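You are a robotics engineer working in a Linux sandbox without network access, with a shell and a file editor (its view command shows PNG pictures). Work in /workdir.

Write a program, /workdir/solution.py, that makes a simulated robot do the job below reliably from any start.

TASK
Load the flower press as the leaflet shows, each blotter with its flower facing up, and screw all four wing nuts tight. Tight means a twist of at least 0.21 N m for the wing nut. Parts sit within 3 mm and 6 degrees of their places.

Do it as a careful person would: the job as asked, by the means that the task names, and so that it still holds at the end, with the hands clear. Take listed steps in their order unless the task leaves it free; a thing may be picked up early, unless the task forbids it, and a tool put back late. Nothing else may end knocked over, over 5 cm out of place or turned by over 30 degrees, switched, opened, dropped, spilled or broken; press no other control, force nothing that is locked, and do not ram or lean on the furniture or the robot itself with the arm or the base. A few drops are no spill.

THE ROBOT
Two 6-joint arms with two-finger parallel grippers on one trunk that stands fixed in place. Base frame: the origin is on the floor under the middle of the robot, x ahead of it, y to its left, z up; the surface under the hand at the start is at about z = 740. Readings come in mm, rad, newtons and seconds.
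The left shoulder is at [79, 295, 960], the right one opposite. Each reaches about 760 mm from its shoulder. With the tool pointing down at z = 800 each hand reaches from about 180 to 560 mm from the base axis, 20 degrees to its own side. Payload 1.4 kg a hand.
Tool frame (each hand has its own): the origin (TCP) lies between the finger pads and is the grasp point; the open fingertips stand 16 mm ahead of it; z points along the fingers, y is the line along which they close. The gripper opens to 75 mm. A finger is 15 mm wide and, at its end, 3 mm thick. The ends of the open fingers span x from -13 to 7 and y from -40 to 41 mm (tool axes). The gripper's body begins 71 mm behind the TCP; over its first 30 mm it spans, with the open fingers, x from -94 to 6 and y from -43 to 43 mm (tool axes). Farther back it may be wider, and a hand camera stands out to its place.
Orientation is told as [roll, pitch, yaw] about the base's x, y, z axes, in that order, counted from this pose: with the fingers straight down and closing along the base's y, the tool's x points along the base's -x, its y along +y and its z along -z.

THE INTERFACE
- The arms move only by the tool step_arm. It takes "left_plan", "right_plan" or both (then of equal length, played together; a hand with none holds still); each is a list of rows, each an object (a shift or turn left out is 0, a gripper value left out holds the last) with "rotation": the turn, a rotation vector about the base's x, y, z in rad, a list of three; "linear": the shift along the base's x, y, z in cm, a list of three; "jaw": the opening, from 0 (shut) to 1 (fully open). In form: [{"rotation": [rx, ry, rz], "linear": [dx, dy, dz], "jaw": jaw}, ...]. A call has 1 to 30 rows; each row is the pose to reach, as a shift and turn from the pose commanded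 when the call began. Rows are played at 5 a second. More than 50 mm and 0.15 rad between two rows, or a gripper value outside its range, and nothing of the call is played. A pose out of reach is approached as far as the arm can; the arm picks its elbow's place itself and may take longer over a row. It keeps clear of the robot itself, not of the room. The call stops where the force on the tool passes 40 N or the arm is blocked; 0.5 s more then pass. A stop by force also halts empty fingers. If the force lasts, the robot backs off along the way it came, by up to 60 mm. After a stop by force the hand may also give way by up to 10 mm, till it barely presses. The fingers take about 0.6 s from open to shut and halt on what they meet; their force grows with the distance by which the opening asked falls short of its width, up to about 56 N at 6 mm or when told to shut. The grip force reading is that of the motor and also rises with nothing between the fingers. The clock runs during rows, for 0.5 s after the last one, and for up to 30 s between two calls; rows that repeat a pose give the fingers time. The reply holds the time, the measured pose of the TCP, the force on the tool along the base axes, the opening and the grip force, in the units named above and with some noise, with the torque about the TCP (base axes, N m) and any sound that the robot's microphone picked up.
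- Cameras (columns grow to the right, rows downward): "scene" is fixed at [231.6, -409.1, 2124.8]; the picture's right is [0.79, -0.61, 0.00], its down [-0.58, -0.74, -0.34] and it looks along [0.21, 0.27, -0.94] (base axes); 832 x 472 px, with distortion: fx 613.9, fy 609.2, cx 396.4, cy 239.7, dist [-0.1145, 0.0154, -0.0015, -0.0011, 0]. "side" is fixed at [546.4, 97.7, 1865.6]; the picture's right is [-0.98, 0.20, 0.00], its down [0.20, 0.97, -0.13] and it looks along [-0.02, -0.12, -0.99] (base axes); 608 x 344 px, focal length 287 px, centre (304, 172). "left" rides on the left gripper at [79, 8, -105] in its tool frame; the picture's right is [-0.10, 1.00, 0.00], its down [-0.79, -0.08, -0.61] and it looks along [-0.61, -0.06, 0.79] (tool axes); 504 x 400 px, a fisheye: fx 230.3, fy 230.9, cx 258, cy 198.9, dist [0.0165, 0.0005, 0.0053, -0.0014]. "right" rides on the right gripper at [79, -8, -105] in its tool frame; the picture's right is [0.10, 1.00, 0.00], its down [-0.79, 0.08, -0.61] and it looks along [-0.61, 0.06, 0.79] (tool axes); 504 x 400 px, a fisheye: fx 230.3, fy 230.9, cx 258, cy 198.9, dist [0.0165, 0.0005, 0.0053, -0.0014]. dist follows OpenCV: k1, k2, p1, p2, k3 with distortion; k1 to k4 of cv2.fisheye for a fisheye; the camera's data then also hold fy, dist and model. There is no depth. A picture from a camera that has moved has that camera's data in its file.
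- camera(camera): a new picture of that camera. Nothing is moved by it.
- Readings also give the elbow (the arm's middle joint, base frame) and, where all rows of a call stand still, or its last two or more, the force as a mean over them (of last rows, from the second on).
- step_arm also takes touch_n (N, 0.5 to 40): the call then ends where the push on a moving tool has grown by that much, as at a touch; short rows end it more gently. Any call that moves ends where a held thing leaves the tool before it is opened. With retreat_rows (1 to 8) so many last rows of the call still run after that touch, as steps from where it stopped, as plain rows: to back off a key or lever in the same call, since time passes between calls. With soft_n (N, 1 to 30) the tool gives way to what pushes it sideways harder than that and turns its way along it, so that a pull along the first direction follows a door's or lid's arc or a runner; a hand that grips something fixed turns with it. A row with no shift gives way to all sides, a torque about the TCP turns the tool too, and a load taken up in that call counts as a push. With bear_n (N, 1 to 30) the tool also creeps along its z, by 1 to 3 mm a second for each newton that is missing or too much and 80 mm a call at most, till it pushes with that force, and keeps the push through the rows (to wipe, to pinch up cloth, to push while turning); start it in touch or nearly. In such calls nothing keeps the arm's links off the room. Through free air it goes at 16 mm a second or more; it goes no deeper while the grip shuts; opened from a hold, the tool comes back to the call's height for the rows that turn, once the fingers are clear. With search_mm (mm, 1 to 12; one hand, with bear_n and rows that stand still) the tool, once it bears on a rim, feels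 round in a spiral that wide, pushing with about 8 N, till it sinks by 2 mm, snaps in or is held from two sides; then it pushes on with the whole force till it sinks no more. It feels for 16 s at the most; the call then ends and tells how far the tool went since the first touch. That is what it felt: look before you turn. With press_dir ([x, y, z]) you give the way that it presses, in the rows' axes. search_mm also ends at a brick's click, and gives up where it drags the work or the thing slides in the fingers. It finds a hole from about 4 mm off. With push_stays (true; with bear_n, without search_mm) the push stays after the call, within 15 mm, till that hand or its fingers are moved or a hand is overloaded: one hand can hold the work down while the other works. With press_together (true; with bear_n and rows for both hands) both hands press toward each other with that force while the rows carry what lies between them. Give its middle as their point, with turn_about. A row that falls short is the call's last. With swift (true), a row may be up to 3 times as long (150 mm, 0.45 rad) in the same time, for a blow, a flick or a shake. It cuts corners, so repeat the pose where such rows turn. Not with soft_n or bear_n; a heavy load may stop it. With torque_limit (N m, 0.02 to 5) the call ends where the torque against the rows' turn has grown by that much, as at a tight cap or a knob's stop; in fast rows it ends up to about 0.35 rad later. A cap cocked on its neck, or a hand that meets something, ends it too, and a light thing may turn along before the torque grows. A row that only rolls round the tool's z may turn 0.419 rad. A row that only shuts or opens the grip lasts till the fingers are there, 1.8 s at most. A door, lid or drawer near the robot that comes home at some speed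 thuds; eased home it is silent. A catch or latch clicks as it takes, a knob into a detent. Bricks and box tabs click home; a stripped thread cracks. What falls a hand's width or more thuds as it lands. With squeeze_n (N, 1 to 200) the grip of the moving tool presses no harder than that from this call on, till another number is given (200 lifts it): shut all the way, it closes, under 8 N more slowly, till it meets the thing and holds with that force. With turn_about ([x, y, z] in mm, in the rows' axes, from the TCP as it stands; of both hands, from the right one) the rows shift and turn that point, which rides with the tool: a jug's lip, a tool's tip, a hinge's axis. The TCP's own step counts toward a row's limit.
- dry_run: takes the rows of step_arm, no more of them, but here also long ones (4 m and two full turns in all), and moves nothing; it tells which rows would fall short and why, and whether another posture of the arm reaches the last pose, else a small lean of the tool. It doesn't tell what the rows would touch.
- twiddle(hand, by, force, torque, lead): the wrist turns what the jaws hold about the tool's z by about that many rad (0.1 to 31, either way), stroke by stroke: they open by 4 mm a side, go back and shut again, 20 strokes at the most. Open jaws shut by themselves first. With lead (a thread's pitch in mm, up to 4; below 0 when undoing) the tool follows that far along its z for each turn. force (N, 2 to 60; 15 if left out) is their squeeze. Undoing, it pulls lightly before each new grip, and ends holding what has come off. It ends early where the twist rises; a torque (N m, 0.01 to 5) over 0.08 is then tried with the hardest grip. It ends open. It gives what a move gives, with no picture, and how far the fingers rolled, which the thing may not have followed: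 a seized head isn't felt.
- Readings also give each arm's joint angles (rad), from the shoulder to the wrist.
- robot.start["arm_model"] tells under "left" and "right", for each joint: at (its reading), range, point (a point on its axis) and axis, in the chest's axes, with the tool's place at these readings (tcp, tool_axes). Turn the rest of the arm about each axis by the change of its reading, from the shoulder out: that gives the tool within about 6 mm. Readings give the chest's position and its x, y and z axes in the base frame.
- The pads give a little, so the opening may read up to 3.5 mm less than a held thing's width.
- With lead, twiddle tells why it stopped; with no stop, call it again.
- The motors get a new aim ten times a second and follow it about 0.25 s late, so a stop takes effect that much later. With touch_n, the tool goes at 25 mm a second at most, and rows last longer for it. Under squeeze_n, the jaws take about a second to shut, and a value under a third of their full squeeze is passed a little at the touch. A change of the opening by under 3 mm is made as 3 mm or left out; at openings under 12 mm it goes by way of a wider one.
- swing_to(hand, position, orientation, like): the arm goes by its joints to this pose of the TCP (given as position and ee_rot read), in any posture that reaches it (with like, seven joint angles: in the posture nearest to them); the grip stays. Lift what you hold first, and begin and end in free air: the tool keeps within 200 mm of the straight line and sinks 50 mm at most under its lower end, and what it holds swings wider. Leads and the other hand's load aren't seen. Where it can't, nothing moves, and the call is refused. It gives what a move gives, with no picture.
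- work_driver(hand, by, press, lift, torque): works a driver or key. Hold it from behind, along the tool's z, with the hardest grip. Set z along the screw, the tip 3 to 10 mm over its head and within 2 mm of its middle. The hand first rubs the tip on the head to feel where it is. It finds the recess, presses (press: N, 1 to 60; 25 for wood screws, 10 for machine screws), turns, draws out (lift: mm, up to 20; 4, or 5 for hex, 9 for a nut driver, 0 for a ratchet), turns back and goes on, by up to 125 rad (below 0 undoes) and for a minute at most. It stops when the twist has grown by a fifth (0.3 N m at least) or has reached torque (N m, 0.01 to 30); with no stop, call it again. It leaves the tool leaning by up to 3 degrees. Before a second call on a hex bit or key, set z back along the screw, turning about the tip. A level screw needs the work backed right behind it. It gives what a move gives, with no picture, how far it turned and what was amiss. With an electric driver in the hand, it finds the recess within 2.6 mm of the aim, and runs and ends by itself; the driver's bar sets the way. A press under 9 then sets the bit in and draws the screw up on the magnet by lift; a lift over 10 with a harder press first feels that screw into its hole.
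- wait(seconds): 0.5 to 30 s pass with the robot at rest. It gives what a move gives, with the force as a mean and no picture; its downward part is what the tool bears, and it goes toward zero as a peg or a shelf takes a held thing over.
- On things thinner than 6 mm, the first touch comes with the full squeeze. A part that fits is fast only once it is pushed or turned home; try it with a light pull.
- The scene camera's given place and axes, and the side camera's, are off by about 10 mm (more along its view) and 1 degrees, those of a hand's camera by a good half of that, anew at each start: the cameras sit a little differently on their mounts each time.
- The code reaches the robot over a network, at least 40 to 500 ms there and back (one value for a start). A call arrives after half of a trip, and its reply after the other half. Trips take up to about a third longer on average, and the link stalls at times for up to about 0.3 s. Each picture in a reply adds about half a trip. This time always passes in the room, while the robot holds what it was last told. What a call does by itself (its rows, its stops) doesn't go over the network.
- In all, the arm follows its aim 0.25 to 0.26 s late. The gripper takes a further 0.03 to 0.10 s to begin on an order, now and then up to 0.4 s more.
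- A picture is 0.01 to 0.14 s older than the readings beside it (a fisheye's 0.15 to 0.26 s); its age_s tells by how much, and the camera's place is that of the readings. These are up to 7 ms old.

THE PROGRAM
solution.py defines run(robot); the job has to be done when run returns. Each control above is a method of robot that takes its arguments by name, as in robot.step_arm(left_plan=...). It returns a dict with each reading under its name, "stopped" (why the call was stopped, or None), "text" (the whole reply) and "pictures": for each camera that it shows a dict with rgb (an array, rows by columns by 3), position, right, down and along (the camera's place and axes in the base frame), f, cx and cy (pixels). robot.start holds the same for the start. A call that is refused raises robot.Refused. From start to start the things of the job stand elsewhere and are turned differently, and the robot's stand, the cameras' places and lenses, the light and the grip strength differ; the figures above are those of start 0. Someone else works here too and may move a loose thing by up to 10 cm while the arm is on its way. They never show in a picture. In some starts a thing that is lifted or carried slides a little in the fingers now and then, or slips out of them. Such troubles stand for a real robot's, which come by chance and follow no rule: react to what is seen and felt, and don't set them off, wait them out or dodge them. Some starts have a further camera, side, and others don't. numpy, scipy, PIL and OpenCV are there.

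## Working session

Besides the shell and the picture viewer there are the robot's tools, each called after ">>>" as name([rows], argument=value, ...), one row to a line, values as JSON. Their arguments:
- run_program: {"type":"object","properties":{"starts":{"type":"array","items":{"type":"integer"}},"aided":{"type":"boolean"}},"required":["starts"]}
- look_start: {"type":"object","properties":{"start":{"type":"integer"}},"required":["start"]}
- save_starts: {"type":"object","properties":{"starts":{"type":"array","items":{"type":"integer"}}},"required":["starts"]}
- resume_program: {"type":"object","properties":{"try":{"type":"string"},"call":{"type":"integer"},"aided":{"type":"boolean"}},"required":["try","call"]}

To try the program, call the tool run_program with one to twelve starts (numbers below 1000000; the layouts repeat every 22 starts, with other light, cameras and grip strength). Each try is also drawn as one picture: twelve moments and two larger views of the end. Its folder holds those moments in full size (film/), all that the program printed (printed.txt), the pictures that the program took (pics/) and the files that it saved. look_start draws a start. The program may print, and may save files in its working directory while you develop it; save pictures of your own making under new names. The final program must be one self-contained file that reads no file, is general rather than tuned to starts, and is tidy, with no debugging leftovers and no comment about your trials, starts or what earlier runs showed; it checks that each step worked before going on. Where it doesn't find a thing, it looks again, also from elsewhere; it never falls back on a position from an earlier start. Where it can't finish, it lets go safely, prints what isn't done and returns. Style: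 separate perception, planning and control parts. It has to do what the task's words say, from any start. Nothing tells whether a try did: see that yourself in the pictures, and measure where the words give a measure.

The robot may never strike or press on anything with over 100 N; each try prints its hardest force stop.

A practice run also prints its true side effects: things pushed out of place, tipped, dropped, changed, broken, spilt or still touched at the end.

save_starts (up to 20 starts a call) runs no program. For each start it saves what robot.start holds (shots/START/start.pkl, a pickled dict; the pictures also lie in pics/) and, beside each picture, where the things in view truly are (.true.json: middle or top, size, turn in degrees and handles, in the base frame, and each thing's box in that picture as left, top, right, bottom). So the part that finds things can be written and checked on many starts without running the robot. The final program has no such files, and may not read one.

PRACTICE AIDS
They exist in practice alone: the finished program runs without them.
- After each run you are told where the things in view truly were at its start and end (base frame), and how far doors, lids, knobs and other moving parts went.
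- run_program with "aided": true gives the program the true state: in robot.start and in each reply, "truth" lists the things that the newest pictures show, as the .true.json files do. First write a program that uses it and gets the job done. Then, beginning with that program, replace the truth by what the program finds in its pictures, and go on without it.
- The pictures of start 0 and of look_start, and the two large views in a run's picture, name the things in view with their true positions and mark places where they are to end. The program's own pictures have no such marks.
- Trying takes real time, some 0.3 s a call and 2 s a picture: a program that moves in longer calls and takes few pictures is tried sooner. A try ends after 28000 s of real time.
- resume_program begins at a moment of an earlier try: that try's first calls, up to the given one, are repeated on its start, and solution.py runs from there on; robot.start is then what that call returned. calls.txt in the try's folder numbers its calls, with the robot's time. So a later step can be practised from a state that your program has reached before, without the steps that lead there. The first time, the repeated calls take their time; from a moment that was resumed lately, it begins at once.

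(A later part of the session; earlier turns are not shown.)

```bash
cd /workdir && ls && wc -l src/*.py && ls runs | tail -30
```

```text
D.pkl
X0.pkl
__pycache__
a1.py
a10.py
a2.py
a3.py
a4.py
a5.py
a6.py
a7.py
a8.py
a9.py
all5.sh
b1.py
b2.py
b3.py
b4.py
b5.py
b6.py
b7.py
build.py
c1.py
c2.py
c3.py
c4.py
c5.py
c6.py
c7.py
cols.pkl
common.py
d1.py
d2.py
d3.py
d4.py
d5.py
d6.py
d7.py
d8.py
dev.py
devtruth.py
e1.py
e2.py
e3.py
e4.py
e5.py
ed.py
f1.py
fp.pkl
fpts.pkl
g1.py
g2.py
g3.py
g4.py
g5.py
g6.py
g7.py
h1.py
h2.py
h3.py
h4.py
harness.py
holes0.pkl
holes6.pkl
holes8.pkl
k1.py
k2.py
k3.py
k4.py
k5.py
k6.py
kin.py
lib.py
m1.py
m2.py
m3.py
m4.py
mounts.pkl
n1.py
n2.py
n3.py
n4.py
n5.py
n6.py
n7.py
o1.pkl
o1.txt
o2.pkl
o2.txt
off.py
old
pics
poses.pkl
q1.py
q2.py
q3.py
q4.py
q5.py
rig.py
runs
sh.py
shots
solution.py
src
ss.py
start0
stub.sh
sv.py
t1.py
t2.py
tq.py
tr.py
v
w1.py
w2.py
x1.py
x2.py
x3.py
zoom.py
   132 src/p0_geometry.py
   219 src/p1_model.py
   284 src/p2_vision.py
   322 src/p3_scene.py
   310 src/p3b_finder.py
   405 src/p4_planning.py
   176 src/p5_control.py
   427 src/p6_skills.py
   192 src/p7_job.py
  2467 total
034_start90
034_start91
034_start92
034_start97
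034_start98
034_start99
035_start110
035_start111
035_start112
035_start113
035_start114
035_start119
035_start121
035_start123
035_start124
035_start125
035_start126
035_start131
036_start137
036_start138
036_start139
036_start140
036_start142
036_start143
036_start144
036_start149
036_start150
036_start151
036_start152
036_start153
```

```bash
cd /workdir && cat src/p6*.py
```

```text
# ======================================================================================
# Control: looking round, moving parts and turning nuts
# ======================================================================================

class Scout:
    """Takes the hands' cameras to where things can be seen."""

    SEARCH_POINTS = grid([520.0, 610.0, 420.0, 300.0], np.arange(-480, 481, 120.0), TABLE_Z).reshape(-1, 3)

    def __init__(self, finder, crew):
        self.finder, self.scene, self.crew = finder, finder.scene, crew

    def look_at(self, point, distance, seek=INVENTORY, swing=0.0, arm=None):
        """Looks at the point with this arm, or else the nearer; the hand, or None if there is no such viewpoint."""
        for arm in [arm] if arm else sorted(self.scene.arms.values(), key=lambda other: abs(other.points[0, 1] - point[1])):
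            pose = viewpoint(arm, np.asarray(point, float), distance, swing)
            if pose is not None:
                hand = self.crew.call(arm)
                hand.travel(pose, opening=FULL_OPENING)
                hand.look(seek)
                return hand
        return None

    def calibrate(self, hand):
        """Calibrates a hand's camera, before other backgrounds too if the fingers stand out badly."""
        fits, nominal = [], hand.arm.mount
        for x, y, pitch in ((460, 250, 0.25), (420, 350, 0.45), (270, 330, 0.0)):
            hand.arm.mount = nominal
            hand.travel(tool_pose([x, y * hand.arm.side, 900], 0, pitch))
            fits.append((hand.calibrate_camera(), hand.arm.mount))
            if fits[-1][0] > 0.52:
                break
        hand.arm.mount = max(fits, key=lambda fit: fit[0])[1]

    def survey(self):
        """Each hand finds its tray; both find the base, which ties their estimates together; then come the parts."""
        scene, finder = self.scene, self.finder
        for hand in self.crew.hands:
            if hand.arm not in finder.found_by.values():
                self.calibrate(self.crew.call(hand.arm))
            for x, y in ((470, 320), (470, 220), (420, 400), (540, 320), (400, 250)):
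                if not any(finder.found_by[tray] is hand.arm for tray in scene.known("tray")):
                    self.look_at([x, y * hand.arm.side, TABLE_Z], 230, ("tray",) + PLATES, arm=hand.arm)
        if scene.missing("tray"):
            raise Setback("a tray isn't to be seen")
        for arm in scene.arms.values():
            arm.side_room = max(arm.side * tray.position[1] for tray in scene.known("tray")) + ROOM_PAST_TRAY
        lane = np.mean([apply(tray.pose, [0, -TRAY_Y, 0]) for tray in scene.known("tray")], axis=0)
        arms = sorted(scene.arms.values(), key=lambda arm: -abs(arm.points[0, 1] - lane[1]))
        for (back, distance), arm in itertools.product(((30, 190), (60, 150), (110, 200), (0, 220), (180, 200)), arms):
            if not finder.linked and not (scene.base.found and finder.found_by[scene.base] is arm):
                hand = self.look_at((scene.base.position if scene.base.found else lane) - [back, 0, 0], distance, ["base"], arm=arm)
                if hand and scene.base.found and finder.found_by[scene.base] is not arm:
                    finder.link(hand.view, arm)
        if not finder.linked:
            raise Setback("the base isn't to be seen by both hands")
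        for tray in scene.known("tray"):
            for x in (-70, 40):
                self.look_at(apply(tray.pose, [x, SMALL_PARTS_Y, 0]), 130)

    def find(self, kind, count=1):
        """Looks round, first where such things were last seen, until so many loose ones are known."""
        if len(self.scene.loose(kind)) >= count:
            return
        hints = [body.position * [1, 1, 0] + UP * TABLE_Z for body in self.scene.missing(kind) if body in self.finder.found_by]
        hints += [apply(tray.pose, [x, SMALL_PARTS_Y, 0]) for tray in self.scene.known("tray") for x in (70, -40) if kind in BRASS]
        nearest = hints[0] if hints else np.array([500.0, 0.0, TABLE_Z])
        points = hints + sorted(self.SEARCH_POINTS, key=lambda point: np.linalg.norm(point - nearest))
        for swing, point in itertools.product((0.0, 0.7, -0.7), points):
            self.look_at(point, 135 if kind in BRASS else 190, swing=swing)
            if len(self.scene.loose(kind)) >= count:
                return
        raise Setback(f"no {kind} is to be seen")

    def confirm(self, hand, body):
        """Whether the body is where it is thought to be, as seen from where the hand is or else from other sides."""
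        hand.look()
        for swing in (0.0, 0.7, -0.7):
            if not self.finder.borne_out(body):
                self.look_at(body.position, 110, (), swing)
        return self.finder.borne_out(body)

    def inspect(self, body):
        """Settles from several close views what a stray brass thing is and how it lies."""
        spot, sightings = apply(body.pose, body.points.mean(0)), []
        for other in self.scene.loose(*BRASS):
            if np.linalg.norm(other.position - body.position) < 12:
                self.scene.lose(other)
        for swing in (0.9, -0.9, 0.0):
            hand = self.look_at(spot, 85, (), swing) or self.look_at(spot, 110, (), swing / 2)
            if hand:
                sightings.append((hand.view, self.finder.brass_evidence(hand.view, hand.arm)))
                arm = hand.arm
        if not (sightings and self.finder.adopt(sightings, arm, spot, body)):
            raise Setback(f"the {body.kind} isn't where it was seen")


class Handler:
    """Picks parts up, threads them onto the studs or puts them down, and slides the base."""

    def __init__(self, scout):
        self.scout, self.finder, self.scene, self.crew = scout, scout.finder, scout.scene, scout.crew
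        self.tried = []

    def _see(self, hand, *bodies, seek=()):
        """Looks, once more if need be, and insists that the bodies are where they are thought to be."""
        for _ in range(2):
            hand.look(seek)
            doubtful = [body for body in bodies if not self.finder.borne_out(body)]
            if not doubtful:
                return
        if doubtful[0].carrier is None:
            self.scene.lose(doubtful[0])
        raise Setback(f"the {doubtful[0].kind} isn't where it should be")

    def pick(self, grasp):
        hand, body, planned = self.crew.call(grasp.arm), grasp.body, grasp.pose
        self.tried.append(planned)
        self.finder.inspected.pop(body, None)

        def follow(distance, angle):
            """Moves the grasp along with the body's estimate, unless that has changed by more than this."""
            earlier = grasp.pose
            change = twist_between(earlier, grasp.follow())
            if np.linalg.norm(change[:3]) > distance or np.linalg.norm(change[3:]) > angle or hand.arm.room(grasp.pose) < 0:
                raise Setback(f"the {body.kind} lies otherwise than planned for")
            if grasp.go_deep(self.scene.relief(body), 1, [grasp.ahead]) < 0.04:
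                raise Setback(f"there is no room to take the {body.kind}")
            return grasp.pose

        tolerance = min(grasp.slack / 5, 1.8 if body.kind in PLATES else 1.3)
        hand.travel(raised(planned, 60), opening=grasp.opening)
        self._see(hand, body, seek=INVENTORY)
        hand.descend(raised(follow(25, 0.45), 30), 10.0)
        self._see(hand, body)
        hand.settle(raised(follow(10, 0.3), 14), 2 * tolerance)
        hand.settle(grasp.pose, tolerance, touch=grasp.grounded)
        hand.look()
        if np.abs(follow(6, 0.35)[:3, 3] - hand.pose[:3, 3]).max() > 1.4 * tolerance:
            if hand.settle(grasp.pose, tolerance, touch=grasp.grounded) > 3.5:
                raise Setback(f"the fingers don't get round the {body.kind}")
        hand.set_opening(0, SQUEEZE.get(body.kind, 10.0))
        if not grasp.suits(hand.arm.opening):
            self.scene.loosen(body, spread(3, 0.2, 0.002, 0.1))
            raise Setback(f"the fingers didn't get hold of the {body.kind}")
        self._take(hand, grasp)
        hand.glide([raised(hand.commanded, height) for height in (0, 0, 12, 32)], [1.0, 1.0, 3.0, 10.0])
        if body.kind in BRASS and not lies_over(body):
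            hand.set_opening(0, FIRM_SQUEEZE[body.kind])
        if lies_over(body):
            hand.look()
        else:
            self._see(hand, body)

    def _take(self, hand, grasp):
        """Enters the body as held, centred between the pads and squared to them."""
        body, middle, closing = grasp.body, grasp.line[:3, 3], hand.pose[:3, 1]
        axis = body.pose[:3, 2] if grasp.by_hub else grasp.line[:3, 1]
        pose = swung(body.pose, middle, np.cross(axis, closing) * np.sign(axis @ closing) * (body.kind != "washer"))
        pose = shifted(pose, closing * ((hand.pose[:3, 3] - middle) @ closing))
        loose = 4.0 if lies_over(body) else 1.0
        self.scene.reset(body, pose, np.array([1.0, 0.5, 0.6, 0.02, 0.03, 0.03]) * loose, hand.arm)

    def thread(self, hand, seat):
        """Brings the held part over its studs, finds them, slides it down and lets it go."""
        scene, body, base = self.scene, hand.held, self.scene.base
        holes = holes_of(body.kind)
        entry = raised(seat, STUD_TOP + underside(body.kind) - seat[2, 3])

        def goal(height):
            return base.pose @ raised(entry, height) @ inverse(body.local)

        def gaps():
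            """Looks; how far the holes are beside their studs' tips, and how high over them."""
            self._see(hand, body, base)
            if hand.arm.room(goal(0), goal(25)) < 0 or abs(np.arcsin(goal(0)[2, 0])) > PITCHES[-1] + 0.1:
                raise Setback(f"the {body.kind} has turned in the fingers")
            offsets = apply(inverse(base.pose) @ body.pose, holes) - apply(entry, holes)
            return np.linalg.norm(offsets[:, :2], axis=1).max(), offsets[:, 2].max()

        scene.loosen(base, spread(1.0, 0, 0, 0.01))
        hand.travel(goal(32), speed=28.0)
        scene.loosen(body, spread(0.4, 0.4, 0.01, 0.01))
        gaps()
        hand.descend(goal(11), 7.0)
        gaps()
        misses = 0
        for attempt in range(18):
            aim = base.pose[:3, :3] @ (0.45 * np.sqrt(max(misses - 1, 0)) * np.array([np.cos(2.4 * misses), np.sin(2.4 * misses), 0]))
            hand.descend(shifted(goal(3), aim), 3.0)
            if gaps()[0] > 1.0 + np.linalg.norm(aim) + 0.1 * attempt:
                continue
            hand.descend(shifted(goal(-9), aim), 3.0, may_touch=True)
            beside, height = gaps()
            if beside < 2.5 and height > -3.5:
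                if body.kind in BRASS and height > -2.5:
                    scene.impose_height(body, holes[0], base.position[2] + STUD_TOP - 0.3, 0.4)
                hand.stir(4.0)
                beside, height = gaps()
            if beside < 2.5 and height < -3.5:
                return self._let_slide(hand, body, seat, goal, gaps)
            misses += 1
        raise Setback(f"the {body.kind} doesn't find its studs")

    def _let_slide(self, hand, body, seat, goal, gaps):
        """Lowers a threaded part till the fingertips are just over what lies below, or a nut meets the thread."""
        scene = self.scene
        tips = apply(inverse(body.local), hand_points(round(hand.arm.opening), round(hand.arm.opening))[0])
        below = max(-tips[:, 2].min() - underside(body.kind), 0.0)
        height = -11.0 if body.kind == "nut" else seat[2, 3] - underside(body.kind) - STUD_TOP + below + 1.5
        if height < -9:
            hand.glide([nudged(hand.reading_for(goal(height)), hand.lag)], 5.0)
            if body.kind != "nut" and gaps()[1] > height + 4:
                hand.stir(3.0)
        if body.kind == "nut":
            local = inverse(scene.base.pose) @ body.pose
            seat = level_pose(*seat[:2, 3], local[2, 3], yaw_of(local))
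        hand.set_opening(min(hand.arm.opening / body.squash + 12, FULL_OPENING))
        body.squash = 1.0
        scene.reset(body, scene.base.pose @ seat, spread(0.4, 1.0, 0.005, 0.1 if body.kind == "nut" else 0.005), scene.base)
        hand.shift(TRAVEL_Z - 20 - hand.pose[2, 3])
        if not self.scout.confirm(hand, body):
            scene.lose(body)
            raise Setback(f"the {body.kind} isn't to be seen on the press")
        self.tried.clear()

    def put_down(self, hand, near, reserved):
        body = hand.held
        goal = plan_putting_down(self.scene, hand.arm, body, near, reserved, self.tried)
        if goal is None:
            raise Setback(f"there is no free place for the {body.kind}")
        self.tried.append(goal)
        hand.travel(raised(goal, 45), speed=28.0)
        hand.look()
        goal = raised(goal, TABLE_Z - lowest_point(goal, body))
        hand.descend(raised(goal, 12), 8.0)
        hand.descend(raised(goal, -3), 3.0, may_touch=True)
        if np.linalg.norm(hand.pose[:3, 3] - goal[:3, 3]) > 12:
            raise Setback(f"the {body.kind} doesn't come down on the table")
        hand.set_opening(min(hand.arm.opening / body.squash + 12, FULL_OPENING))
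        rest = level_pose(*body.position[:2], TABLE_Z + underside(body.kind), heading_of(body.pose))
        self.scene.lose(body)
        self.scene.sight(body, hand.arm, rest, spread(3, 0.2, 0.002, 0.1))
        hand.shift(50)

    def push(self, body, arm, poses, shift):
        """Sweeps the body along with the fingertips, and takes it to have gone by the shift."""
        hand = self.crew.call(arm)
        self.tried.append(poses[0])
        hand.travel(raised(poses[0], 45), opening=PUSH_OPENING)
        hand.look()
        hand.descend(raised(poses[0], 16), 8.0)
        hand.look()
        hand.settle(poses[0], 2.0, touch=True)
        try:
            hand.glide([nudged(hand.reading_for(pose), hand.lag) for pose in poses[1:]], 4.0)
        finally:
            self.scene.sight(body, arm, shifted(body.pose, shift), spread(4, 1, 0.2, 0.3))
        hand.glide([hand.reading, raised(hand.reading, 40)], 10.0)

    def slide_base(self, poses):
        """Slides the base along the poses, with the fingers spread inside it."""
        scene, base = self.scene, self.scene.base
        plan = plan_base_grip(scene, poses)
        if plan is None:
            raise Setback("no hand reaches the base")
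        arm, local, (entering, holding) = plan
        hand = self.crew.call(arm)
        hand.travel(raised(base.pose @ local, 65), opening=entering)
        self._see(hand, base, seek=INVENTORY)
        hand.descend(raised(base.pose @ local, 32), 10.0)
        self._see(hand, base)
        if np.linalg.norm(base.position - poses[0][:3, 3]) > 15:
            raise Setback("the base stands otherwise than planned for")
        if hand.settle(base.pose @ local, 2.0, 7.0) > 5:
            raise Setback("the fingers don't get into the base")
        hand.set_opening(holding)
        scene.reset(base, base.pose, spread(1.5, 1, 0.01, 0.02), arm)
        try:
            for stretch in [poses[first:first + 6] for first in range(1, len(poses), 6)]:
                hand.move(*(pose @ local for pose in stretch), speed=12.0)
                scene.loosen(base, spread(1.5, 1, 0.01, 0.03))
                scene.unsettle(arm, 1.0)
                hand.look()
            rest = np.clip(poses[-1][:3, 3] - base.position, -DRAG_LAG, DRAG_LAG) * [1, 1, 0]
            hand.glide([shifted(hand.commanded, rest)], 6.0)
            hand.glide([hand.reading], 6.0)
        finally:
            scene.sight(base, arm, level_pose(*base.position[:2], TABLE_Z, yaw_of(base.pose)), spread(3, 0, 0, 0.03))
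            hand.set_opening(entering)
            hand.rise()
        self._see(hand, base, seek=INVENTORY)


class Screwer:
    """Runs wing nuts down by their wing tips, and tightens them with the pads across the hub."""

    # The torques are as read, which includes about 0.04 N m of the wrist's own friction.
    SEATING_TORQUE, BEARING_TORQUE, TIGHT_TORQUE = 0.12, 0.15, 0.34
    PRESS, STEP, PAD_PLAY = 30.0, 0.07, 0.33

    def __init__(self, scout):
        self.scout, self.finder, self.scene, self.crew = scout, scout.finder, scout.scene, scout.crew

    def _axis(self, nut):
        """The top of the nut's hub, taken to be on its stud."""
        x, y, z = nut.local[:3, 3]
        return apply(self.scene.base.pose, [np.sign(x) * HOLE_X, np.sign(y) * STUD_Y, z])

    def _grip_pose(self, nut, yaw, depth=5.0):
        """The upright tool with its fingertips so deep beside the hub, which keeps them off the washer."""
        return tool_pose(self._axis(nut) - depth * UP, yaw) @ make_pose([1.5, 0, -FINGER_REACH])

    def _see(self, hand, nut, turned=0.0):
        """Looks at the nut after the hand may have turned it by so much; False if shade hides both it and the press."""
        scene = self.scene
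        scene.reset(nut, make_pose(self._axis(nut), turn(UP * (yaw_of(nut.pose) + turned))),
                    spread(0.15, 0.5, 0.003, 0.1), scene.base)
        scene.loosen(scene.base, spread(0.7, 0, 0, 0.015))
        hand.look()
        if not scene.base.found:
            raise Setback("the press isn't where it should be")
        finder = self.finder
        return finder.borne_out(scene.base) | (finder.borne_out(nut) or finder.find_wings(hand.view, hand.arm, nut))

    def _approach(self, nut, offset, opening, depth=5.0):
        """Brings the better hand round the nut, closing at this angle to its wings; the hand and its range of yaws."""
        arm, low, high = plan_turning(self.scene, nut, offset)
        if high - low < LEAST_TURNING_RANGE:
            raise Setback("no hand can turn the nut where the base stands")
        hand = self.crew.call(arm)

        def goal(height):
            return raised(self._grip_pose(nut, first_yaw(nut, offset, high), depth), height)

        hand.travel(goal(40), opening=opening)
        if not self._see(hand, nut) and not self.scout.confirm(hand, self.scene.base):
            self.scene.lose(self.scene.base)
            raise Setback("the press isn't where it should be")
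        self.crew.call(arm).travel(goal(30), opening=opening)
        hand.descend(goal(18), 6.0)
        self._see(hand, nut)
        yaw = heading_of(hand.pose) + wrap(heading_of(goal(0)) - heading_of(hand.pose), np.pi)
        hand.settle(self._grip_pose(nut, np.clip(yaw, low, high), depth), 1.2)
        return hand, low, high

    def _sweep(self, hand, nut, angle, sink=0.0, **options):
        """Turns the hand about the stud, aiming off in height as on a descent."""
        start = heading_of(hand.pose)
        yaws = start + angle * np.linspace(0, 1, int(abs(angle) / 0.33) + 2)[1:]
        commands = [raised(hand.reading_for(self._grip_pose(nut, yaw)), hand.lag[2] - sink) for yaw in yaws]
        return hand.play(commands + commands[-1:], swift=True, **options)

    def run_down(self, nut, seat):
        """Turns the nut by half turns until it bears on its washer."""
        hand, low, high = self._approach(nut, 0.0, 46.0)
        misses = 0
        for stroke in range(26):
            hand.set_opening(0, SQUEEZE["nut"])
            start, gripped = heading_of(hand.pose), hand.arm.opening > 24
            misses = 0 if gripped else misses + 1
            if misses == 3:
                hand.set_opening(46.0)
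                hand.rise()
                if not self.scout.confirm(hand, nut):
                    self.scene.lose(nut)
                raise Setback("the fingers don't meet the nut's wings")
            angle = -min(np.pi, start - low) if gripped else 0.0
            free = self._sweep(hand, nut, angle, 4.0 if stroke < 3 else 0.0, torque_limit=self.SEATING_TORQUE)
            turned = heading_of(hand.pose) - start
            hand.set_opening(46.0)
            nut.restore(nut.local, np.r_[UP * turned / (2 * np.pi), np.zeros(3)])
            self._see(hand, nut, turned)
            if not free and nut.local[2, 3] < seat[2, 3] + 2.0:
                return hand.shift(30)
            self._sweep(hand, nut, first_yaw(nut, 0.0, high) - heading_of(hand.pose))
            hand.lag[2] += np.clip(0.7 * (self._grip_pose(nut, 0)[2, 3] - hand.pose[2, 3]), -2, 2)
        raise Setback("the nut doesn't come down on its washer")

    def _turn_in_place(self, hand, nut, angle):
        """Swings the command slowly about the stud, whatever it presses with."""
        pivot = hand.commanded[:3, 3] + self._axis(nut) - hand.pose[:3, 3]
        axis = hand.reading[:3, :3] @ hand.pose[:3, :3].T @ UP
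        hand.glide([swung(hand.commanded, pivot, axis * angle)], 5.0, self.STEP / 2, hold=2)

    def _turn_until(self, hand, nut, torque, last_yaw):
        """Turns in small steps until the nut resists with this torque, the yaw is reached or the base turns along."""
        scene, base_yaw, felt = self.scene, yaw_of(self.scene.base.pose), [hand.twist_torque]
        while heading_of(hand.pose) > last_yaw + self.STEP and len(felt) < 60:
            self._turn_in_place(hand, nut, -self.STEP * (0.6 if felt[-1] > 0.2 else 1.0))
            felt.append(hand.twist_torque)
            if np.mean(felt[-2:]) > torque or felt[-1] > 1.3 * torque:
                return True
            if felt[-1] > 0.22:
                scene.loosen(scene.base, spread(1.5, 0, 0, 0.03))
                scene.loosen(nut, spread(0, 0.1, 0, 0.07))
                hand.look()
                if abs(wrap(yaw_of(scene.base.pose) - base_yaw)) > 0.12:
                    break
        return False

    def tighten(self, nut):
        """Turns the nut until it resists with the tight torque.

        Once the pads bear on the wings the hand presses down, which keeps the base from turning along.
        """
        for attempt in range(6):
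            hand, low, _ = self._approach(nut, np.pi / 2, 34.0, 3.5 - attempt % 2)
            hand.set_opening(0)
            if not 8 < hand.arm.opening < 16:
                raise Setback("the pads don't lie on the nut's hub")
            hand.shift(hand.reading[2, 3] - hand.commanded[2, 3])
            start, tight = heading_of(hand.pose), False
            if self._turn_until(hand, nut, self.BEARING_TORQUE, low):
                press = self.PRESS + 4 * attempt
                hand.shift(-press, 8.0)
                tight = self._turn_until(hand, nut, self.TIGHT_TORQUE, max(low, heading_of(hand.pose) - 0.8))
                self._turn_in_place(hand, nut, self.STEP)
                hand.shift(press, 8.0)
            hand.set_opening(34.0)
            hand.shift(30)
            self._see(hand, nut, min(heading_of(hand.pose) - start + self.PAD_PLAY, 0.0))
            if tight:
                return
        raise Setback("the nut doesn't come tight")
```

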